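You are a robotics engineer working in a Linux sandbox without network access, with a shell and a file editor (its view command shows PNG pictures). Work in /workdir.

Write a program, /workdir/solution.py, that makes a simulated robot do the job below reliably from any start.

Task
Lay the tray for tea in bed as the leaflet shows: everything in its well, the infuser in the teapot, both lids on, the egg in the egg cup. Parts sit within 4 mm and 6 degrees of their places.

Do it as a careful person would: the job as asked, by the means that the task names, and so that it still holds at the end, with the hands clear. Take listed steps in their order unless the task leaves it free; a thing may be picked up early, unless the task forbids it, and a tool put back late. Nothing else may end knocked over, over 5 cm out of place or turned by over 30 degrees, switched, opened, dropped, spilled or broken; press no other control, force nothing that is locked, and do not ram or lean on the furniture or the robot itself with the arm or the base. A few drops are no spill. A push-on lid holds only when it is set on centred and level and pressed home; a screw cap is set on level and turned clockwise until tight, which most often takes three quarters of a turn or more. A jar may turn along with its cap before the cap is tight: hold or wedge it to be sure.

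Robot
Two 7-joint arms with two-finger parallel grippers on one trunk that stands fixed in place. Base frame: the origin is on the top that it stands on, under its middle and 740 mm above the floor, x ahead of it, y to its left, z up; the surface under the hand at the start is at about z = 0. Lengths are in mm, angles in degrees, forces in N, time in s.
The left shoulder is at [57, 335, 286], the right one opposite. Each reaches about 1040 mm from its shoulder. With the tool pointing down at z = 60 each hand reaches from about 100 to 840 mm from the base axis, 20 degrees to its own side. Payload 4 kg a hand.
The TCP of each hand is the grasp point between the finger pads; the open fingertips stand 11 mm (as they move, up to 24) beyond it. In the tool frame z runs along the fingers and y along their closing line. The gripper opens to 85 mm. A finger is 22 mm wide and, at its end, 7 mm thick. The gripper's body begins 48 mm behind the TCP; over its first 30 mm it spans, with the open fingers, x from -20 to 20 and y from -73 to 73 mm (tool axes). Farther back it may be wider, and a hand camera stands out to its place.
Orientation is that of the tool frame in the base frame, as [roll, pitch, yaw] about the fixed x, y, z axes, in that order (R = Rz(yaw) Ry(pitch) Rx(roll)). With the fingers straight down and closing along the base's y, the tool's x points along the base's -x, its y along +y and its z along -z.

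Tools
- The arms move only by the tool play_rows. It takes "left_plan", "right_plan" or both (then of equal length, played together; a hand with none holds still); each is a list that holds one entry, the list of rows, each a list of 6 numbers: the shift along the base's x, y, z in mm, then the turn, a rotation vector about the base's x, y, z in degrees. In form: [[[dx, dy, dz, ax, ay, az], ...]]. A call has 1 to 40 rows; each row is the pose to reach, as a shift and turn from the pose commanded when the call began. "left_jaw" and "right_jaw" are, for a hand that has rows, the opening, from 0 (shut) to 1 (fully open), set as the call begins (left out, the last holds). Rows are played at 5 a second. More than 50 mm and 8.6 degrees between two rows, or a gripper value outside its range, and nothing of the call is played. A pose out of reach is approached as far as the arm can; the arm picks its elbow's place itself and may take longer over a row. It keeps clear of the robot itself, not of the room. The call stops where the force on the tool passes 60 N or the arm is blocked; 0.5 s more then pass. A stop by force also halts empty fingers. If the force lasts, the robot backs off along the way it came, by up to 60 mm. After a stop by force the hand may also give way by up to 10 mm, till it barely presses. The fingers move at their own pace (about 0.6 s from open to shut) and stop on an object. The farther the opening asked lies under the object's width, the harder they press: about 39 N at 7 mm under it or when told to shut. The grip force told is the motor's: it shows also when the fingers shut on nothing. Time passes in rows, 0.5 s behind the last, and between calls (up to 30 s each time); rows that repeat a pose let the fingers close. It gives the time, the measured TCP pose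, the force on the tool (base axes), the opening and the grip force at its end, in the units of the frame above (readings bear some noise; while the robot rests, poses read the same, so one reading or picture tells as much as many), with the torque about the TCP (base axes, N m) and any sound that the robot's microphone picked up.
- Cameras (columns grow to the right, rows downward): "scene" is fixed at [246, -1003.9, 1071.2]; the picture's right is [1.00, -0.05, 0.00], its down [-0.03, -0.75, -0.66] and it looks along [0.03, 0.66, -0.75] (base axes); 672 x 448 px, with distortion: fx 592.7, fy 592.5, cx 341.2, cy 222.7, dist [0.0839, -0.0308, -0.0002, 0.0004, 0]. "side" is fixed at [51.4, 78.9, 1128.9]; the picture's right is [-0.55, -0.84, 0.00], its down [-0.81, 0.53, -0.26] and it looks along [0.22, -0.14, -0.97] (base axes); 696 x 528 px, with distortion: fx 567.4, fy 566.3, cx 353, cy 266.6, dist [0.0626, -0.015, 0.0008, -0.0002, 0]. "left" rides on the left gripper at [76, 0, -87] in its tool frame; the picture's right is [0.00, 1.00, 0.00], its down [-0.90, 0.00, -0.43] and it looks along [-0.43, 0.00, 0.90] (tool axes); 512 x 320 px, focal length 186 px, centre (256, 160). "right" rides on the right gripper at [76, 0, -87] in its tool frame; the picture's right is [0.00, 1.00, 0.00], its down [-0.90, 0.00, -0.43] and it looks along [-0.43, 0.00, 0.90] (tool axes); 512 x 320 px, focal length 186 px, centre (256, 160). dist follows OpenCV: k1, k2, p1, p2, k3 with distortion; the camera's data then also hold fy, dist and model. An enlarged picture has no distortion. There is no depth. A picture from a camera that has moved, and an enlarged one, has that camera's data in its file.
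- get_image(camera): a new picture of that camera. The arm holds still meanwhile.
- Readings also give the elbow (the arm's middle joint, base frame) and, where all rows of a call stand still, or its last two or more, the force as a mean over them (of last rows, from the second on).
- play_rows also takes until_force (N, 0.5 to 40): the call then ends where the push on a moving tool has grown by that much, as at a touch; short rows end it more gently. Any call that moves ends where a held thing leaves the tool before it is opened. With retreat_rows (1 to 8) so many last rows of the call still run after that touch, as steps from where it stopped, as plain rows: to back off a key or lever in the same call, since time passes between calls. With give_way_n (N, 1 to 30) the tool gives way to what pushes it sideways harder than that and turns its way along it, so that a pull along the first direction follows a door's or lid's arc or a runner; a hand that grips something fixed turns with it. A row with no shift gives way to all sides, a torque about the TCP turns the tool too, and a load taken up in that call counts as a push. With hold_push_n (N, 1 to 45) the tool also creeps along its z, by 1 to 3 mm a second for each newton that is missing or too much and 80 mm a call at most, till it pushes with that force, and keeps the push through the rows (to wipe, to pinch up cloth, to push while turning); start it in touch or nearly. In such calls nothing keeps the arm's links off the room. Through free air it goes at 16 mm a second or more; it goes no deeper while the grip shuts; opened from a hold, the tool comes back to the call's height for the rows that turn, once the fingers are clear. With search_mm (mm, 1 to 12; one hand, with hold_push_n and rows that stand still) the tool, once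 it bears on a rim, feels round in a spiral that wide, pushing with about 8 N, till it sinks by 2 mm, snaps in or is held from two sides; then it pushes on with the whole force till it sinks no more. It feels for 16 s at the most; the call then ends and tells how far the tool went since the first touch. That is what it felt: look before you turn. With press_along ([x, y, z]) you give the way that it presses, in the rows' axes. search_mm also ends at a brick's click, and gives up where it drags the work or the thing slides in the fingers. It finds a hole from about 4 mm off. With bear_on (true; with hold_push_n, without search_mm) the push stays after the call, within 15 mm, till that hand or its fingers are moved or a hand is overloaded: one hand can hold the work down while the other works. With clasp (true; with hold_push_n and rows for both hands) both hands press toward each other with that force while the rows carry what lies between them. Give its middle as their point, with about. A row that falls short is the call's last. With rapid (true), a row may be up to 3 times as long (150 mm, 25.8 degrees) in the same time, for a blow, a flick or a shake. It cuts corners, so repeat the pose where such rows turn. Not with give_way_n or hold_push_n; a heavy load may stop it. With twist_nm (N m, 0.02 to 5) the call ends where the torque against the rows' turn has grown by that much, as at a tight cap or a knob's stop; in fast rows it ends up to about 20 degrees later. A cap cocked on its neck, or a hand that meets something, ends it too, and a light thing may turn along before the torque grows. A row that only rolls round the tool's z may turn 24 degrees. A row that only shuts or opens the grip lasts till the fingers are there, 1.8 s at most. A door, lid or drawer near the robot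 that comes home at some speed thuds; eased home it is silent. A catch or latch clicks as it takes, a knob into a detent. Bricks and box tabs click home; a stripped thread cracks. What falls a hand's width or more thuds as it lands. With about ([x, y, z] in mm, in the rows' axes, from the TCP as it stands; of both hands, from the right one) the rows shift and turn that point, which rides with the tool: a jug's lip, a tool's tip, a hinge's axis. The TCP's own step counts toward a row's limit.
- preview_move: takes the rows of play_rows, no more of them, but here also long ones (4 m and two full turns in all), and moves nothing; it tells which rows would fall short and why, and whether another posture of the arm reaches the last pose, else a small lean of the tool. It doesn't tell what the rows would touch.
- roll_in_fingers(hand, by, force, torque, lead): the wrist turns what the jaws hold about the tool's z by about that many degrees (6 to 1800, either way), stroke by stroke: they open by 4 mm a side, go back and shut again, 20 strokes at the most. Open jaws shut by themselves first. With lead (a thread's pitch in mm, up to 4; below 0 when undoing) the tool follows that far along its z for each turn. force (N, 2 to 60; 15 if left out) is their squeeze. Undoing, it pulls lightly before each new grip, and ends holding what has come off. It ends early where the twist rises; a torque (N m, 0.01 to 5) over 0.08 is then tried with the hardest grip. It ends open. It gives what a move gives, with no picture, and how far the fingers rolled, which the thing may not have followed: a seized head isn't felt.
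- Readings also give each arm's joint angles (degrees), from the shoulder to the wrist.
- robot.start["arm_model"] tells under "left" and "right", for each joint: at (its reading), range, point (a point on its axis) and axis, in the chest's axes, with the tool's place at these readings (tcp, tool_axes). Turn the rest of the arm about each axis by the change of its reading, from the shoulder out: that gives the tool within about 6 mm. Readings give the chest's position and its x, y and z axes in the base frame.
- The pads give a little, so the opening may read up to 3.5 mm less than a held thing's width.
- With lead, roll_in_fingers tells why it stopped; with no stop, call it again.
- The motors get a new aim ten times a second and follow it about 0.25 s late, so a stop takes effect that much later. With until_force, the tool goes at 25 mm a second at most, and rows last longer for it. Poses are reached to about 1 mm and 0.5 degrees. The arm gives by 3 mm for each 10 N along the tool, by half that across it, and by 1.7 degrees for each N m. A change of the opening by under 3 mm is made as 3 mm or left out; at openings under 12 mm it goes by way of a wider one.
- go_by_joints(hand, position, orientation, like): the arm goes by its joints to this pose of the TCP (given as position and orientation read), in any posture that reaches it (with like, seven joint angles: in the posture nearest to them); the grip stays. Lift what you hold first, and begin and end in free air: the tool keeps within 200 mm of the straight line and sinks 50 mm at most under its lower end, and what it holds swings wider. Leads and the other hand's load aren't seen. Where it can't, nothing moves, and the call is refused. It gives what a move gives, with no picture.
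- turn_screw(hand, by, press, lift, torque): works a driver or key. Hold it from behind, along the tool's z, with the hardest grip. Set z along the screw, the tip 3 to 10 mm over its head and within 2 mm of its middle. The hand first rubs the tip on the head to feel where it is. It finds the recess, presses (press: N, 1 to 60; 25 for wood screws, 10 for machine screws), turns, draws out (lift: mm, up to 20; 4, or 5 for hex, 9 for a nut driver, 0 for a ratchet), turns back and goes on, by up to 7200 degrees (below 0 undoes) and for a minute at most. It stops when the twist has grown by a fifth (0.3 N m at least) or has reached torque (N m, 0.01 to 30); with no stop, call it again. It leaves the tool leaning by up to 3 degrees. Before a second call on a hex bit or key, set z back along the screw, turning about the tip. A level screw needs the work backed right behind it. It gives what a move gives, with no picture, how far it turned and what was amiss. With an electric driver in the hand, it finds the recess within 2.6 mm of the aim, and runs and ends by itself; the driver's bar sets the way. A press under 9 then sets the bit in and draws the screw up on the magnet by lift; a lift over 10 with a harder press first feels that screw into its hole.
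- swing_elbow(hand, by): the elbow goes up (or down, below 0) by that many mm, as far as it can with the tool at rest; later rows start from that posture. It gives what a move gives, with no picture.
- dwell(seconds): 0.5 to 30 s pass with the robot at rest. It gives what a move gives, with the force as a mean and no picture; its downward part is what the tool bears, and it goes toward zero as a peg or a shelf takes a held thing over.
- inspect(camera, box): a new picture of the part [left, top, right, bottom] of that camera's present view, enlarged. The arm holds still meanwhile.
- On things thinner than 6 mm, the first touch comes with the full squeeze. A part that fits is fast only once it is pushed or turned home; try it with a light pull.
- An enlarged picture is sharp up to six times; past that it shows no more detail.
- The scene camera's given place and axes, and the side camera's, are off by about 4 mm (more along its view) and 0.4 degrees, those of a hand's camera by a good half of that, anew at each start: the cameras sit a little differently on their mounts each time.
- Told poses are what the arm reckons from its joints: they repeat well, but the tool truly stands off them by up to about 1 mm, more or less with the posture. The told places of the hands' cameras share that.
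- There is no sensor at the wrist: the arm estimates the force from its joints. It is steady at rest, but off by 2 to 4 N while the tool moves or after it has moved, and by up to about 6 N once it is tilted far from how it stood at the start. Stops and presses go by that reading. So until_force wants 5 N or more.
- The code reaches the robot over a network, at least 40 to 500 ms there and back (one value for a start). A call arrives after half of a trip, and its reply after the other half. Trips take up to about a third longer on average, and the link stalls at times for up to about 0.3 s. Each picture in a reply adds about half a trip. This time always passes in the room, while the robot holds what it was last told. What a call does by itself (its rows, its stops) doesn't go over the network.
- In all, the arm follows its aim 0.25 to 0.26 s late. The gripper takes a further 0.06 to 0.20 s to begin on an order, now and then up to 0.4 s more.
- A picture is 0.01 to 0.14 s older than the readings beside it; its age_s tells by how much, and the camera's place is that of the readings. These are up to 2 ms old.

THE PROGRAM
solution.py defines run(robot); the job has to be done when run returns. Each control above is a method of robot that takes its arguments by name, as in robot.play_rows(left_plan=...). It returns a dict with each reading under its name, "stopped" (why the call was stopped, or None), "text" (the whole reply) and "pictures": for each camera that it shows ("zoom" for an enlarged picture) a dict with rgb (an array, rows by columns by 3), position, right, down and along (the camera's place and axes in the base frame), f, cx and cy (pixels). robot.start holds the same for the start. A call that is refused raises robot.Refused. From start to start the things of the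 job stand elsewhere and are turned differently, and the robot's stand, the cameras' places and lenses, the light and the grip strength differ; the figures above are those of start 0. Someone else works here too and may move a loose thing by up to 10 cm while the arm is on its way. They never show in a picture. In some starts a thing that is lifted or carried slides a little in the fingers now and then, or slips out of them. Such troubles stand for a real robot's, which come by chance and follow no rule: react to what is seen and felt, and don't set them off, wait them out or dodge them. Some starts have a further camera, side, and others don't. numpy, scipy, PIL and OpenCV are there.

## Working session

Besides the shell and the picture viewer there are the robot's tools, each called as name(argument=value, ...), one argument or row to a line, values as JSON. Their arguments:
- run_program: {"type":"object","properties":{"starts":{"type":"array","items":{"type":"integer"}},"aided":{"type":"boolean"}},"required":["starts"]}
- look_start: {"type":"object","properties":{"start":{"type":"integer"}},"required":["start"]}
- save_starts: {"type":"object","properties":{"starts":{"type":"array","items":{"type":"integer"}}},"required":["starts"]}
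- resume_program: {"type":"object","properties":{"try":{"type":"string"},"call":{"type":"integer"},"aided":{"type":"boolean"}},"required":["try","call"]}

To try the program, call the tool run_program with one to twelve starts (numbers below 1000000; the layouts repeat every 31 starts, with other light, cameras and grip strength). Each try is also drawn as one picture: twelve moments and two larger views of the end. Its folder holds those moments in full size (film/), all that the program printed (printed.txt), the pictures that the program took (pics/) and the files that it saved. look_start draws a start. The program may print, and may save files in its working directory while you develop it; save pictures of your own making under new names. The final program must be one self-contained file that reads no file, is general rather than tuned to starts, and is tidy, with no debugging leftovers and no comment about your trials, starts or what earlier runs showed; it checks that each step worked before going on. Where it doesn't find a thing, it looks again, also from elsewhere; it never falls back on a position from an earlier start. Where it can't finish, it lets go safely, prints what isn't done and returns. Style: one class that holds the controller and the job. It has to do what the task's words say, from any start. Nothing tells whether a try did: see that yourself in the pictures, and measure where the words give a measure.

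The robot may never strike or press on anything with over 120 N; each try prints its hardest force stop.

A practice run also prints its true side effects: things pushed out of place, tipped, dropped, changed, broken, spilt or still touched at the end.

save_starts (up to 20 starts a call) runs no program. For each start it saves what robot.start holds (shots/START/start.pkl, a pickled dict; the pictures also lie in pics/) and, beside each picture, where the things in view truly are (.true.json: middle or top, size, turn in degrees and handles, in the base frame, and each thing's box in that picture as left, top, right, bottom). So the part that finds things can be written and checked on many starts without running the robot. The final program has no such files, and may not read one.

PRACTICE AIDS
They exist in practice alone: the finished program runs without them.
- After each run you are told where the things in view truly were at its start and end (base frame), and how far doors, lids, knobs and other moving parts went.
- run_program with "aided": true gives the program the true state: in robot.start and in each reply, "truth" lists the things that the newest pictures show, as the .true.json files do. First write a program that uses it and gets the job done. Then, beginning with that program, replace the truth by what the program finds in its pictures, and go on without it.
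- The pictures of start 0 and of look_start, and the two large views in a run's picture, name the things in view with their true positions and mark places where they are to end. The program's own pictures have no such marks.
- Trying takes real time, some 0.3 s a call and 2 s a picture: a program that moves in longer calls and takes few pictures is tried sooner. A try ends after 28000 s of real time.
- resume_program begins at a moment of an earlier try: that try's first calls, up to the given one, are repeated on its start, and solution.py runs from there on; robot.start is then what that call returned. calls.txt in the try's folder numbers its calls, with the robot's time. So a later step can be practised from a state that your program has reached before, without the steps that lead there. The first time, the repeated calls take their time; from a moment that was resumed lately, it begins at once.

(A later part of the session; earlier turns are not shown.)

```bash
cd /workdir && cat src/e_vision.py src/f_finding.py
```

```text
# ------------------------------------------------------------------ vision

TAPS = 24


def project(view, points):
    """Where points show in a view, in pixels from the first pixel's centre, and how deep."""
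    own = to_own(view.camera, points)
    depth = np.maximum(own[..., 2], 1.0)
    return view.f * own[..., :2] / depth[..., None] + view.centre, depth


def in_picture(view, pixels, border=2):
    return np.all((pixels >= border) & (pixels <= np.array(view.image.shape[1::-1]) - 1 - border), axis=-1)


def sample(image, pixels):
    """The image at these pixels, an array of any shape with two columns."""
    flat = np.float32(pixels).reshape(-1, pixels.shape[-2], 2)
    rows = [cv2.remap(image, flat[first:first + 30000], None, cv2.INTER_LINEAR, borderMode=cv2.BORDER_REPLICATE)
            for first in range(0, len(flat), 30000)]
    return np.concatenate(rows).reshape(pixels.shape[:-1] + image.shape[2:])


def unhidden(view, points, others):
    """Which points neither the robot nor another thing hides in a view."""
    eye = view.camera[:3, 3]
    free = in_picture(view, project(view, points)[0]) & ~behind_balls(points, eye, view.robot)
    for solid, pose in others:
        if free.any():
            own, own_eye = to_own(pose, points[free]), to_own(pose, eye)
            if behind_balls(own, own_eye, np.r_[solid.middle, solid.size][None]).any():
                free[free] = ~behind(solid, own, own_eye, 0.8)
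    return free


def edges_near(solid, pose, view, others, reach, part):
    """The edges that a view shows across the outline of a solid, up to reach to each side.

    For each point of the outline: the strength and place of the edges on its
    normal, and how far it moves along that normal with a step of the pose.
    """
    eye = view.camera[:3, 3]
    lines = outline(solid, to_own(pose, eye), part)
    points, directions = to_base(pose, lines[:, :3]), lines[:, 3:] @ pose[:3, :3].T
    across = np.cross(directions, unit(points - eye))
    keep = unhidden(view, points, others) & (norm(across) > 0.2)
    if not keep.any():
        return None
    points, directions, across = points[keep], directions[keep], unit(across[keep])
    pixels, depth = project(view, points)
    normal = project(view, points + across)[0] - pixels
    tangent = unit(project(view, points + directions)[0] - pixels)
    pitch = np.median(depth) / view.f
    offsets = np.linspace(-reach, reach, 2 * TAPS + 1)
    strip = sample(view.image, pixels[:, None, None] + normal[:, None, None] * offsets[:, None]
                   + tangent[:, None, None] * np.arange(-2, 3)[:, None, None] * max(0.9, 0.5 / pitch))
    blur = max(0.7 * pitch * TAPS / reach, 0.8)
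    level = norm(gaussian_filter1d(strip.mean(axis=1), 2 * blur, axis=1, mode="nearest")) + 25
    slope = norm(gaussian_filter1d(strip.mean(axis=1), blur, axis=1, order=1, mode="nearest")) * blur * 2.5
    skew = norm(gaussian_filter1d(strip[:, 3:].mean(axis=1) - strip[:, :2].mean(axis=1), blur, axis=1, mode="nearest"))
    contrast = np.maximum(slope - 0.4 * skew, 0) / level
    left, mid, right = slope[:, :-2], slope[:, 1:-1], slope[:, 2:]
    peak = (mid > left) & (mid >= right)
    strength = np.pad(peak * contrast[:, 1:-1] / (contrast[:, 1:-1] + 0.05), ((0, 0), (1, 1)))
    fraction = np.pad(peak * (right - left) / np.maximum(4 * mid - 2 * left - 2 * right, 1e-6), ((0, 0), (1, 1)))
    lever = np.radians(np.cross(points - to_base(pose, solid.middle), across))
    return Record(strength=strength, place=offsets + fraction * reach / TAPS, motion=np.c_[across, lever],
                  pitch=np.full(len(points), pitch), points=points)


def gather(solid, pose, views, others, reach, part="all"):
    found = [edges for view in views if (edges := edges_near(solid, pose, view, others, reach, part))]
    return Record(**{key: np.concatenate([vars(edges)[key] for edges in found])
                     for key in vars(found[0])}) if found else None


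def nearest_edges(edges, step, slack):
    """For each point of the outline after a step: how well its best edge backs it, and where that lies."""
    miss = (edges.place - (edges.motion @ step)[:, None]) / np.hypot(slack, 0.6 * edges.pitch)[:, None]
    backing = edges.strength * np.exp(-0.5 * miss ** 2)
    best = np.arange(len(miss)), backing.argmax(axis=1)
    return backing[best], edges.place[best]


def best_step(edges, reach, spread, origin):
    """Searches, by ever narrower draws, for the step that lays the outline on the most edges."""
    random = np.random.default_rng(0)
    width = reach / 14 + 0.5 * np.median(edges.pitch)
    offsets = np.linspace(-reach, reach, 2 * TAPS + 1)
    backing = np.zeros((len(edges.place), 2 * TAPS + 3), np.float32)
    for lag in range(-8, 9):
        spill = np.roll(np.pad(edges.strength, ((0, 0), (9, 9))), lag, axis=1)[:, 8:-8]
        backing = np.maximum(backing, spill * np.exp(-0.5 * (lag * (offsets[1] - offsets[0]) / width) ** 2))
    backing[:, [0, -1]] = 0
    rows = random.permutation(len(backing))[:400]
    motion = edges.motion[rows]
    stiffness = motion.T @ motion / len(rows)
    mean, cover = np.zeros(6), np.linalg.inv(np.diag(spread ** -2.0) + stiffness * (3.5 / reach) ** 2)
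    for count in (1500, 600, 400, 400, 300, 300):
        steps = np.vstack([mean, mean + random.standard_normal((count, 6)) @ np.linalg.cholesky(cover).T])
        taps = np.int32(np.clip(steps @ motion.T * TAPS / reach + TAPS + 1.5, 0, 2 * TAPS + 2))
        score = backing[rows, taps].mean(axis=1) - 0.004 * np.sum(((steps - origin) / spread) ** 2, axis=1)
        elite = steps[np.argsort(-score)[:24]]
        mean = elite[0]
        cover = (elite - mean).T @ (elite - mean) / len(elite) + 0.05 * cover
    return mean


def fit(solid, guess, views, others, reach, spread, part="all"):
    """Lays the outline of a solid on the edges in the views, starting from a guess.

    It looks reach mm to each side; spread is how far the guess may be off along
    and about each axis. The result holds the pose, the score (0 to 1: how much
    of the outline is backed by edges) and the weight of the evidence.
    """
    pose, spread, searching = guess, np.array(spread, float), True
    for _ in range(6):
        edges = gather(solid, pose, views, others, reach, part)
        if edges is None or len(edges.place) < 15:
            return Record(pose=guess, score=0.0, count=0, weight=np.zeros((6, 6)))
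        about = to_base(pose, solid.middle)
        origin = step_between(pose, guess, about)
        step = best_step(edges, reach, spread, origin) if searching else np.zeros(6)
        for slack in np.array([1, .7, .5, .5]) * (reach / 10 if searching else 0.3):
            backing, place = nearest_edges(edges, step, slack)
            trust = backing / (0.15 + 0.3 * edges.pitch) ** 2 * min(1, 25 / len(place))
            weight = (edges.motion.T * trust) @ edges.motion
            step = np.linalg.solve(weight + np.diag(spread ** -2.0),
                                   edges.motion.T @ (trust * place) + origin / spread ** 2)
        pose = nudged(pose, step, about)
        if not searching:
            break
        finest = 1.2 + 2 * edges.pitch.max()
        searching, reach = reach > 1.5 * finest, max(reach / 2.2, finest)
    return Record(pose=pose, score=nearest_edges(edges, step, 0.3)[0].mean(), count=len(place), weight=weight)


# ----------------------------------------------------------------- finding

WHOLE_TOP = (-100, -800, 780, 680)
LOOSE, SNUG = (5, 5, 4, 10, 10, 6), (1.5, 1.5, 1, 1, 1, 2)
SEEN, PLAIN = 0.33, 0.42
EGG_LIES_AT = 98
LEVELS = 4, 28, 52, 74, 98  # the top and its boards, and the heights of the things on it


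def chroma(view, colours):
    """Log red/green, log blue/green and log green, against the tray's in the same camera."""
    return np.log(colours + 4) @ np.float32([[1, 0, 0], [-1, -1, 1], [0, 1, 0]]) - np.float32(view.balance)


def likeness(chromas, colour):
    return np.exp(-0.25 * np.sum(((chromas - colour[0]) / colour[1]) ** 2, axis=-1))


def top_view(views, z, area, cell, others, measure):
    """The mean over the views of a measure, on the level plane at a height.

    Rows run along x and columns along y, over an area (x0, y0, x1, y1). Views
    from straight above count most; where none sees the plane, the mean is 0.
    """
    axes = [np.arange(area[axis], area[axis + 2], cell) for axis in (0, 1)]
    grid = np.stack(np.meshgrid(*axes, [z], indexing="ij"), axis=-1)[:, :, 0].astype(float)
    total, weights = 0, np.full(grid.shape[:2] + (1,), 0.02, np.float32)
    for view in views:
        coarse = cv2.resize(grid, None, fx=cell / 12, fy=cell / 12)
        points = coarse.reshape(-1, 3)
        weight = unit(view.camera[:3, 3] - points)[:, 2] ** 6 * unhidden(view, points, others)
        weight = cv2.erode(np.float32(weight).reshape(coarse.shape[:2]), np.ones((3, 3)))
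        weight = cv2.resize(weight, grid.shape[1::-1])[..., None]
        to_picture = np.array([[view.f, 0, view.centre[0]], [0, view.f, view.centre[1]], [0, 0, 1]]) \
            @ view.camera[:3, :3].T @ np.c_[Y * cell, X * cell, grid[0, 0] - view.camera[:3, 3]]
        picture = cv2.warpPerspective(view.image, to_picture, grid.shape[1::-1], borderMode=cv2.BORDER_REPLICATE,
                                      flags=cv2.INTER_LINEAR | cv2.WARP_INVERSE_MAP)
        total, weights = total + weight * measure(view, picture), weights + weight
    return np.float32(total / weights), grid


def edge_field(picture):
    """Edge strength times the cosine and sine of twice the edge's angle."""
    picture = cv2.GaussianBlur(picture, (0, 0), 0.6)
    along_x, along_y = (cv2.Sobel(picture, -1, *order) / 4 for order in ((0, 1), (1, 0)))
    field = np.stack([np.sum(along_x ** 2 - along_y ** 2, axis=2), np.sum(2 * along_x * along_y, axis=2)], axis=2)
    size = np.sqrt(norm(field))
    return field / (size * (size + 0.08 * (norm(picture) + 25)) + 1e-6)[..., None]


def response(field, lines, cell):
    """How well an outline (rows of point and direction), laid about each cell, lies on edges."""
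    half = int(np.abs(lines[:, :2]).max() / cell) + 4
    span = np.arange(-half, half + 1) * cell
    away = norm(np.stack(np.meshgrid(span, span, indexing="ij"), axis=-1)[:, :, None] - lines[:, :2])
    band = np.exp(-0.5 * (away.min(axis=2) / 1.8) ** 2)
    angle = 2 * np.arctan2(lines[:, 3], -lines[:, 4])[away.argmin(axis=2)]
    return sum(cv2.filter2D(field[..., index], -1, np.float32(band * wave(angle) / band.sum()))
               for index, wave in enumerate((np.cos, np.sin)))


def ring(radius):
    outward = heading(np.arange(0, 360, 2))
    return np.c_[radius * outward, np.cross(UP, outward)]


def find_tray(views):
    """The pose at which the tray's six wells lie best on round edges."""
    field, grid = top_view(views, DECK, WHOLE_TOP, 2, [], lambda view, picture: edge_field(picture))
    rings = [response(field, ring(radius), 2) for _, _, radius in WELLS.values()]
    best = []
    for yaw in np.arange(-180, 180, 2):
        shifts = np.int32(np.round(np.array(list(WELLS.values())) * (1, 1, 0) @ turn(UP * yaw).T / 2))
        score = sum(np.roll(ring, -shift[:2], axis=(0, 1)) for ring, shift in zip(rings, shifts))
        best.append((score.max(), yaw, grid.reshape(-1, 3)[score.argmax()]))
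    _, yaw, place = max(best, key=lambda entry: entry[0])
    return fit(SHAPES["tray"], standing(place * (1, 1, 0), yaw), views, [], 8, (4, 4, .5, .1, .1, 2))


def mount_errors(tray, views):
    """The errors of the hand cameras' mounts and of the tray's pose, from how the views disagree."""
    about, sights = to_base(tray, SHAPES["tray"].middle), []
    for view in views:
        seen = fit(SHAPES["tray"], tray, [view], [], 9, (8, 8, 12, 1.5, 1.5, 1.5))
        if seen.count > 250 and seen.score > 0.45:
            rotation = view.camera[:3, :3]
            lever = np.radians(np.cross(rotation.T, about - view.camera[:3, 3]).T)
            effect = np.block([[rotation, lever], [np.zeros((3, 3)), rotation]])
            noise = np.linalg.inv(seen.weight + 1e-3 * np.eye(6)) + (effect * np.repeat([.1, .002], 3)) @ effect.T
            model = np.hstack([np.eye(6)] + [-effect * (view.hand == hand) for hand in HANDS])
            sights.append((model, np.linalg.inv(noise), step_between(tray, seen.pose, about), view.hand))
    prior = np.diag(np.r_[20, 20, .3, .05, .05, 5, np.tile([2, 2, 4, .25, .25, .25], 2)] ** -2.0)
    expected = np.r_[step_between(tray, standing(tray[:3, 3] * (1, 1, 0), azimuth(tray[:, 0])), about), np.zeros(12)]
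    trust = np.ones(len(sights))
    for _ in range(5):
        errors = np.linalg.solve(prior + sum(t * m.T @ w @ m for t, (m, w, _, _) in zip(trust, sights)),
                                 prior @ expected + sum(t * m.T @ w @ s for t, (m, w, s, _) in zip(trust, sights)))
        trust = np.array([1 / (1 + (s - m @ errors) @ w @ (s - m @ errors) / 20) for m, w, s, _ in sights])
    return Record(tray=nudged(tray, errors[:6], about), hands=[hand for *_, hand in sights],
                  mounts={hand: frame(step[:3], turn(step[3:])) for hand, step in zip(HANDS, errors[6:].reshape(2, 6))})


def deck_chroma(tray, views):
    """The chroma that these views give the tray's bamboo."""
    points = np.array(list(product(range(-160, 161, 10), range(-100, 101, 10), [DECK])))
    points = to_base(tray, points[core_distance(SHAPES["tray"], points) < 0.5])
    colours = [sample(view.image, project(view, points)[0])[unhidden(view, points, [])] for view in views]
    return chroma(Record(balance=0), np.median(np.vstack(colours), axis=0))


def best_rectangle(inside, grid, size, yaws):
    """Where a rectangle is best filled by high values and bordered by low ones."""
    cell = grid[1, 0, 0] - grid[0, 0, 0]
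    span = np.arange(-int(norm(size) / 2 / cell) - 5, int(norm(size) / 2 / cell) + 6) * cell
    offsets = np.stack(np.meshgrid(span, span, [0], indexing="ij"), axis=-1)[:, :, 0]
    best = []
    for yaw in yaws:
        beyond = np.max(np.abs(offsets @ turn(UP * yaw))[..., :2] - size / 2, axis=-1)
        kernel = np.clip(-beyond / cell, -1, 1) * (np.abs(beyond) < 25)
        score = cv2.filter2D(inside, -1, np.float32(kernel), borderType=cv2.BORDER_CONSTANT)
        best.append((score.max(), yaw, grid.reshape(-1, 3)[score.argmax()]))
    _, yaw, place = max(best, key=lambda entry: entry[0])
    return standing(place, yaw)


def find_table_and_leaflet(tray, views):
    """The middle of the table's top, and the leaflet that faces the robot from behind the tray."""
    bare, grid = top_view(views, 0, WHOLE_TOP, 4, [], lambda view, picture: np.where(
        likeness(chroma(view, picture), TABLE_COLOUR) > 0.3, 1, -1)[..., None])
    table = best_rectangle(bare[..., 0], grid, TABLE_SIZE, [0])[:2, 3]
    beyond_tray = (grid[..., 0] > tray[0, 3] + 110) & np.all(np.abs(grid[..., :2] - table) < TABLE_SIZE / 2, axis=-1)
    guess = best_rectangle(-bare[..., 0] * beyond_tray, grid, np.array([420, 193]), range(-120, -59, 3))
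    return table, fit(SHAPES["leaflet"], guess, views, [], 20, (10, 10, .5, .1, .1, 3))


def colour_match(name, pose, views, others):
    """How well the pictures show a part's colour within its outline, from 0 to 1."""
    matches = [np.zeros(1)]
    for view in views:
        points = outline(SHAPES[name], to_own(pose, view.camera[:3, 3]), "body")[:, :3]
        points = to_base(pose, points + 0.2 * (points.mean(axis=0) - points))
        colours = sample(view.image, project(view, points)[0])[unhidden(view, points, others)]
        matches.append(likeness(chroma(view, colours), LOOKS[name].colour))
    return np.concatenate(matches).mean()


def tube_backing(name, pose, views, others, slack):
    """How well a part's handle, spout or posts lie on edges, from 0 to 1."""
    edges = gather(SHAPES[name], pose, views, others, 6, "tubes")
    return 0 if edges is None else nearest_edges(edges, np.zeros(6), slack)[0].sum() / (len(edges.place) + 8)


def measure(name, guess, views, others, reach=10, spread=LOOSE):
    """Fits a part near a guess; its merit tells how well both outline and colour agree."""
    solid = SHAPES[name]
    seen = fit(solid, guess, views, others, reach, spread, "body")
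    seen.colour = colour_match(name, seen.pose, views, others)
    seen.merit = seen.score * min(1, 0.2 + 1.6 * seen.colour)
    return seen


def strokes(strip):
    """What stands out of an unrolled strip at the size of a pen stroke."""
    return cv2.GaussianBlur(strip, (0, 0), 1.0) - cv2.GaussianBlur(strip, (0, 0), 3.5)


@lru_cache(maxsize=None)
def lettering():
    """The word on the sugar pot's wall, unrolled in half degrees and half millimetres."""
    strip = np.zeros((31, 720), np.float32)
    for letter, first, last in zip("SUGAR", (453, 482, 518, 555, 592), (479, 515, 553, 591, 629)):
        glyph = cv2.putText(np.zeros((120, 120), np.uint8), letter, (10, 100), cv2.FONT_HERSHEY_TRIPLEX, 3, 1, 6)
        x, y, width, height = cv2.boundingRect(glyph)
        strip[6:24, first:last] = cv2.resize(np.float32(glyph[y:y + height, x:x + width]), (last - first, 18),
                                             interpolation=cv2.INTER_AREA)
    return strokes(strip)


def read_label(pose, view, others):
    """The sugar pot's pose, turned so that its word lies where a view shows it; and how well it does."""
    outward, word = heading(np.arange(0, 360, 0.5)), lettering()
    points = to_base(pose, 29.1 * outward + np.linspace(33, 18, 31)[:, None, None] * UP)
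    sight = unit(to_own(pose, view.camera[:3, 3]) - 29 * outward - 25 * UP)
    shown = (np.sum(sight * outward, axis=1) > 0.2) & unhidden(view, points[15], others)
    ink = -strokes(np.log(sample(view.image, project(view, points)[0]).sum(axis=2) + 12)) * shown
    shifts = (np.arange(720) + np.arange(720)[:, None]) % 720
    power = np.sum(word ** 2, axis=0)
    match = (word.T @ ink)[np.arange(720), shifts].sum(axis=1) / np.sqrt(
        (shown[shifts] @ power + 0.1 * power.sum()) * (np.sum(ink ** 2, axis=0)[shifts] @ (power > 1e-4) + 0.2))
    return pose @ standing((0, 0, 0), match.argmax() / 2), match.max()


def sand_down(pose, views):
    """The pose of a timer, turned end for end if need be so that its sand is in the lower bulb."""
    bulb = np.array(list(product((-5, 0, 5), (-5, 0, 5), (14, 18, 22, 26))))
    ends = pose, nudged(pose, np.r_[0, 0, 0, 180 * pose[:3, 0]], middle_of("timer", pose))
    return max(ends, key=lambda end: sum(
        likeness(chroma(view, sample(view.image, project(view, to_base(end, bulb))[0])), SAND).sum() for view in views))


def far_apart(views):
    return norm(views[0].camera[:3, 3] - views[-1].camera[:3, 3]) > 120


def with_turn(name, pose, views, others):
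    """The pose of a part whose body is found, with its turn measured; and whether the views show that."""
    solid = SHAPES[name]
    if name == "sugar pot":
        turned, match = max((read_label(pose, view, others) for view in views), key=lambda reading: reading[1])
        return (turned, True) if match > 0.42 else (pose, False)
    if name == "egg":
        if not far_apart(views):
            return pose, False
        middle = middle_of(name, pose)
        guesses = [pose, nudged(pose, np.r_[0, 0, 0, 180 * pose[:3, 0]], middle)]
        if abs(tilt(pose) - 90) < 40:
            guesses = [shifted(on_its_side(name, azimuth(guess[:, 2])), middle) for guess in guesses]
        seen = max((fit(solid, guess, views, others, 6, (3, 3, 3, 8, 8, 12)) for guess in guesses),
                   key=lambda each: each.score)
        return seen.pose, seen.score > 0.55
    if not len(solid.balls):
        return pose, True
    if name == "timer" and lies(pose) and far_apart(views):
        pose = sand_down(pose, views)
    period = LOOKS[name].period
    turns = [pose @ standing((0, 0, 0), yaw) for yaw in range(0, period, 4)]
    guesses = pose, max(turns, key=lambda turned: tube_backing(name, turned, views, others, 1.3))
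    fits = [fit(solid, guess, views, others, 6, (1, 1, 1, 2, 2, 5)).pose for guess in guesses]
    backings = [tube_backing(name, each, views, others, 0.5) for each in fits]
    best = int(backings[1] > backings[0] + 0.05)
    return (fits[best], not lies(pose) or far_apart(views)) if backings[best] > 0.36 else (pose, False)


def nearest_views(views, point, count=3):
    """The views that show a point most nearly from above."""
    showing = [view for view in views if in_picture(view, project(view, point)[0], 0)]
    return sorted(showing, key=lambda view: -unit(view.camera[:3, 3] - point)[2])[:count]


def on_its_side(name, side):
    """A part lying with its middle at the origin and its top toward an azimuth."""
    slope = EGG_LIES_AT if name == "egg" else 90
    return frame(rotation=turn(heading(side + 90) * slope)) @ frame(-SHAPES[name].middle)


def sightings(name, views, area, others, lying, level):
    """The likeliest places, each fitted, of a part that stands or lies within an area at about this level."""
    height, radius = LOOKS[name].rim
    if lying:
        poses = [on_its_side(name, side) for side in range(0, 360, 15)]
        lines = [outline(SHAPES[name], to_own(pose, 2000 * UP), "body") for pose in poses]
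        lines = [np.c_[to_base(pose, each[:, :3]), each[:, 3:] @ pose[:3, :3].T] for pose, each in zip(poses, lines)]
        height = -foot(name, poses[0])
    else:
        poses, lines = [frame(-UP * height)], [ring(radius)]
    maps, grid = top_view(views, height + level, area, 2, others, lambda view, picture: np.dstack(
        [edge_field(picture), likeness(chroma(view, picture), LOOKS[name].colour)]))
    colour = cv2.blur(maps[..., 2], (int(0.7 * radius),) * 2)
    responses = np.array([response(maps, each, 2) for each in lines])
    score = (responses.max(axis=0) + 0.1) * (0.1 + np.minimum(colour, 0.6))
    peaks = np.argwhere((score == maximum_filter(score, 9)) & (score > 0.03))
    found = []
    for peak in sorted(map(tuple, peaks), key=lambda peak: -score[peak])[:5]:
        near, best = nearest_views(views, grid[peak]), responses[:, peak[0], peak[1]].argmax()
        guesses = [shifted(poses[index], grid[peak]) for index in {best, (best + len(poses) // 2) % len(poses)}]
        rise = support(name, guesses[0], others) - level
        if not near or rise < -25:
            continue
        if 6 < abs(rise) < 25:
            ray = near[0].camera[:3, 3] - grid[peak]
            guesses += [shifted(guess, ray * rise / ray[2]) for guess in guesses]
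        reach, spread = (12, (6, 6, 4, 8, 8, 12)) if lying else (10, LOOSE)
        found += [measure(name, guess, near, others, reach, spread) for guess in guesses]
    return found


def overlap(name, pose, rival, rival_pose):
    """Whether two things would stand in each other."""
    if rival not in LOOKS:
        return distance(SHAPES[rival], rival_pose, np.r_[middle_of(name, pose), 0][None])[0] < 6
    apart = middle_of(name, pose) - middle_of(rival, rival_pose)
    return ({name, rival} != {"egg", "egg ring"} and norm(apart[:2]) < 0.7 * (LOOKS[name].rim[1] + LOOKS[rival].rim[1])
            and apart[2] < 0.85 * SHAPES[rival].middle[2] + 4)


def find_parts(names, views, area, known, refuted, fallen):
    """The poses of those parts that the views show, apart from each other and from the known things.

    Refuted are pairs of a name and a pose at which it proved not to be. The
    egg may also lie on its side; a fallen part may, too, and on top of others.
    """
    others = [(SHAPES[name], pose) for name, pose in known.items()]
    offers = [(seen, name) for name, lying, level in product(names, (False, True), LEVELS if fallen else LEVELS[:1])
              if not lying or fallen or name == "egg" for seen in sightings(name, views, area, others, lying, level)
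              if seen.merit > SEEN + 0.1 * (lying or name == "egg" or level > LEVELS[0])]
    found = {}
    for seen, name in sorted(offers, key=lambda offer: -offer[0].merit):
        if name not in found and not any(
                overlap(name, seen.pose, rival, pose) for rival, pose in {**known, **found}.items()) and not any(
                rival == name and norm((pose - seen.pose)[:3, 3]) < 5 and seen.merit < 0.5 for rival, pose in refuted):
            found[name] = seen.pose
    return found
```

```bash
cd /workdir && grep -n "egg" runs/029_start15/log.txt | cut -c1-190 | sed -n 1,70p; which pyflakes vulture pylint flake8; awk 'length>120' src/*.py | wc -l
```

```text
3:        p13 egg cup ok s0.70 c0.73 n361 tilt 0.7 [549.4 284.4  -0.2] ERR [ 0.1 -0.8 -0.7] yaw -0.0 ttilt 0 
5:        p13 egg ring ok s0.64 c0.81 n357 tilt 5.2 [232.5 350.3   7.7]  
12:   76 surveyed [736, 584, -616] tray ERR [-0.9  0.2 -0. ] yaw -0.1 ttilt 0 leaflet ERR [-0.2 -0.7 -0.3] yaw 0.1 t egg ERR [ 0.5 -0.   1. ] yaw 0.0 ttilt 0 1 [670.0, 515.0, 53.0]
121:  377 #193 p86 lay egg cup
122:  388 #197 p86 pick egg cup left (75, 0, 0) yaw 45
123:        p87 egg cup ok s0.74 c0.73 n210 tilt 0.3 [548.2 284.3   0.2] ERR [-0.7 -0.6 -0.3] yaw -0.0 ttilt 0 
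124:        p88 egg cup ok s0.73 c0.64 n215 tilt 0.3 [548.3 284.1   0.2] ERR [-0.6 -0.8 -0.3] yaw -0.0 ttilt 0 
125:        p89 egg cup ok s0.72 c0.60 n212 tilt 0.3 [548.3 284.   -0.1] ERR [-0.7 -0.9 -0.6] yaw -0.0 ttilt 0 
129:        p91 egg cup ok s0.70 c0.52 n204 tilt 0.2 off [ -0.2  -0.2 112.6  44.8] ERR [-1.3  0.7 -0.5] yaw -0.0 ttilt 1 
130:        p93 egg cup ok s0.75 c0.49 n205 tilt 0.2 off [ 0.5  0.1 14.7 44.9] ERR [-0.5  0.   0.2] yaw -0.0 ttilt 0 
132:        p94 egg cup ok s0.73 c0.49 n188 tilt 0.3 off [-0.8 -0.1 -0.3 44.9] ERR [-0.3 -0.1 -0.7] yaw 0.0 ttilt 0 
134:        p95 egg cup ok s0.72 c0.69 n195 tilt 0.2 off [-1.1 -0.1 -0.2 44.9] ERR [-1.5  0.2 -0.5] yaw 0.0 ttilt 0 
135:  417 #216 p96 lay egg
136:  417 #216 p96 study egg
137:        p96 egg ok s0.84 c0.74 n69 tilt 1.2 [240.1 408.5  -1.9] ERR [-0.7 -1.  -1.9] yaw -0.0 ttilt 0 ?
138:        p97 egg ok s0.57 c0.76 n144 tilt 178.2 [238.8 409.7  53.9] ERR [-2.  -0.1 -0.1] yaw 0.0 ttilt 0 
139:lay('egg',): no grasp takes it to its place
156:  479 #249 p111 lay egg
157:  479 #249 p111 study egg
158:        p111 egg ok s0.61 c0.55 n75 tilt 178.2 [240.4 408.5  52. ] ERR [-0.3 -1.3 -1.9] yaw -0.0 ttilt 0 ?
159:        p112 egg ok s0.52 c0.63 n151 tilt 0.9 [241.6 407.3  -1.4] ERR [ 0.2 -1.4 -1.4] yaw 0.0 ttilt 0 
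160:  514 #260 p113 pick egg left (45, -20, 0) yaw 330
161:        p114 egg ok s0.84 c0.62 n75 tilt 0.8 [241.  408.6  -0.8] ERR [-0.4 -0.1 -0.8] yaw -0.0 ttilt 0 
162:        p115 egg ok s0.83 c0.43 n74 tilt 0.8 [240.9 408.5  -0.5] ERR [-0.4 -0.2 -0.5] yaw 0.0 ttilt 0 
163:        p116 egg ok s0.77 c0.18 n73 tilt 0.7 [240.7 407.9  -0.8] ERR [-0.5 -0.8 -0.8] yaw 0.0 ttilt 0 
167:        p118 egg ok s0.75 c0.27 n54 tilt 0.2 off [  0.3  -0.2  93.8 -29.9] ERR [-1.1  0.4 -1.2] yaw -0.0 ttilt 1 
168:        p118 egg cup ok s0.73 c0.65 n201 tilt 0.1 off [-0.5  0.6 -0.2 44.8] ERR [-1.4 -1.4 -0.8] yaw -0.0 ttilt 0 
169:        p120 egg ok s0.82 c0.17 n54 tilt 0.4 off [  0.5   0.1  30.5 -30.4] ERR [-0.8  0.4 -0.8] yaw -0.0 ttilt 1 
170:        p120 egg cup ok s0.77 c0.45 n159 tilt 0.2 off [-0.7  0.4 -0.4 44.8] ERR [-1.2 -1.3 -0.7] yaw 0.0 ttilt 0 
172:        p121 egg ok s0.82 c0.20 n39 tilt 0.1 off [ -0.2  -0.1   8.7 -29.9] ERR [-1.2  0.9 -1.4] yaw 0.0 ttilt 1 
174:        p122 egg ok s0.62 c0.71 n57 tilt 0.1 off [  0.8   2.5   1.3 -29.9] ERR [-0.6 -1.4  1.1] yaw 0.0 ttilt 14 ?
175:  545 #279 p123 lay egg
176:  545 #279 p123 study egg
177:        p123 egg ok s0.53 c0.82 n58 tilt 0.0 off [ -7.1   3.7   4.6 -29.9] ERR [-8.1 -4.3  4.4] yaw 0.0 ttilt 14 ?
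178:        p124 egg ok s0.80 c0.78 n87 tilt 12.7 off [  0.7   3.3  -1.1 -29.8] ERR [-1.2 -0.9 -0.5] yaw 0.0 ttilt 14 
179:  558 #287 p125 pick egg left (270, 0, 0) yaw 0 RIM
180:        p126 egg ok s0.86 c0.84 n69 tilt 12.6 off [  1.    3.6  -0.6 -30.5] ERR [-1.  -0.7  0.1] yaw -0.0 ttilt 14 
181:        p127 egg ok s0.83 c0.74 n64 tilt 12.6 off [  1.    3.2  -0.5 -30.7] ERR [-0.9 -1.   0.1] yaw -0.0 ttilt 14 
182:        p128 egg ok s0.86 c0.47 n59 tilt 12.6 off [  1.2   3.6  -0.7 -30.6] ERR [-0.9 -0.6 -0.1] yaw 0.0 ttilt 14 
186:        p130 egg ok s0.78 c0.31 n52 tilt 0.4 off [  1.    0.2  57.8 -31.5] ERR [-1.1 -0.6 -1.4] yaw -0.0 ttilt 2 
187:        p130 egg cup ok s0.71 c0.65 n182 tilt 0.2 off [-0.9  1.  -0.6 44.7] ERR [-1.3 -1.3 -0.7] yaw 0.0 ttilt 0 
188:        p132 egg ok s0.80 c0.26 n52 tilt 0.1 off [  1.   -0.1  31.5 -31. ] ERR [-1.3 -0.5 -0.8] yaw -0.0 ttilt 1 
189:        p132 egg cup ok s0.78 c0.53 n148 tilt 0.2 off [-0.9  0.9 -0.6 44.7] ERR [-1.2 -1.2 -0.6] yaw 0.0 ttilt 0 
191:        p133 egg HIDDEN s0.84 c0.25 n23 tilt 0.1 off [ -0.9  -0.8   1.7 -31.5] ERR [-1.5 -0.  -1.3] yaw -0.0 ttilt 1 
193:        p134 egg ok s0.51 c0.79 n56 tilt 0.1 off [ -0.9   1.1   3.2 -31.5] ERR [-1.5 -4.4  3.2] yaw 0.0 ttilt 14 ?
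194:  584 #306 p135 lay egg
195:  584 #306 p135 study egg
196:        p135 egg ok s0.55 c0.80 n59 tilt 0.2 off [ -6.5   4.5   3.4 -31.6] ERR [-8.  -4.5  3.4] yaw 0.0 ttilt 14 ?
197:        p136 egg ok s0.74 c0.77 n94 tilt 14.2 off [  1.7   3.9  -2.2 -31.6] ERR [-1.  -0.8 -1.3] yaw -0.0 ttilt 14 
198:  605 #315 p137 pick egg right (105, 0, 0) yaw 0 RIM
199:        p138 egg ok s0.92 c0.82 n32 tilt 14.2 off [  3.5   5.1  -0.5 -31.6] ERR [0.3 0.9 0.5] yaw -0.0 ttilt 14 
200:        p139 egg ok s0.81 c0.81 n38 tilt 14.3 off [  3.6   5.4  -0.7 -31.8] ERR [0.1 1.2 0.4] yaw -0.0 ttilt 14 
201:        p140 egg ok s0.78 c0.47 n40 tilt 14.3 off [  3.8   5.1  -0.9 -32.7] ERR [0.2 1.1 0.2] yaw 0.0 ttilt 14 
205:        p142 egg ok s0.77 c0.40 n47 tilt 0.2 off [  0.6  -1.1  57.3 -33.7] ERR [ 0.1  0.4 -0.7] yaw -0.0 ttilt 0 
206:        p142 egg cup ok s0.69 c0.73 n84 tilt 0.6 off [-3.3  0.3 -0.5 44.8] ERR [ 0.4  0.5 -0.6] yaw 0.0 ttilt 0 
207:        p144 egg ok s0.91 c0.43 n48 tilt 0.4 off [ -0.5   0.2  31.1 -33.5] ERR [ 0.3  1.  -1. ] yaw -0.0 ttilt 0 
208:        p144 egg cup ok s0.65 c0.66 n69 tilt 0.7 off [-3.2  0.3 -0.3 44.8] ERR [ 0.4  0.4 -0.3] yaw -0.0 ttilt 0 
210:        p145 egg ok s0.92 c0.44 n47 tilt 0.1 off [ -0.   -0.4   0.6 -33.6] ERR [ 1.   0.5 -1.2] yaw -0.0 ttilt 0 
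212:        p146 egg ok s0.90 c0.80 n53 tilt 0.2 off [ -0.1   0.2  -0.3 -33.6] ERR [ 0.6  1.  -0.1] yaw 0.0 ttilt 0 ?
213:  630 #334 p147 lay egg
214:  630 #334 p147 study egg
215:        p147 egg ok s0.72 c0.76 n43 tilt 0.2 off [ -0.4   0.9  -0.4 -33.6] ERR [ 0.   1.4 -0.2] yaw 0.0 ttilt 0 ?
216:        p148 egg ok s0.60 c0.71 n86 tilt 4.6 off [ -1.1   1.3  -1.2 -33.5] ERR [-0.7  1.4 -1.1] yaw 0.0 ttilt 0 
220:TRUE teapot 0.0/0/0, infuser 2.1/0/0, teapot lid 1.1/0/0, sugar pot 0.0/-4/0, milk jug 0.0/0/0, sugar lid 0.5/-0/0, timer 1.0/0/0, egg cup 2.1/0/0, egg 1.0/0/0, cup 0.5/0/0
14which: no pyflakes in (/usr/local/sbin:/usr/local/bin:/usr/sbin:/usr/bin:/sbin:/bin)
which: no vulture in (/usr/local/sbin:/usr/local/bin:/usr/sbin:/usr/bin:/sbin:/bin)
which: no pylint in (/usr/local/sbin:/usr/local/bin:/usr/sbin:/usr/bin:/sbin:/bin)
which: no flake8 in (/usr/local/sbin:/usr/local/bin:/usr/sbin:/usr/bin:/sbin:/bin)
```

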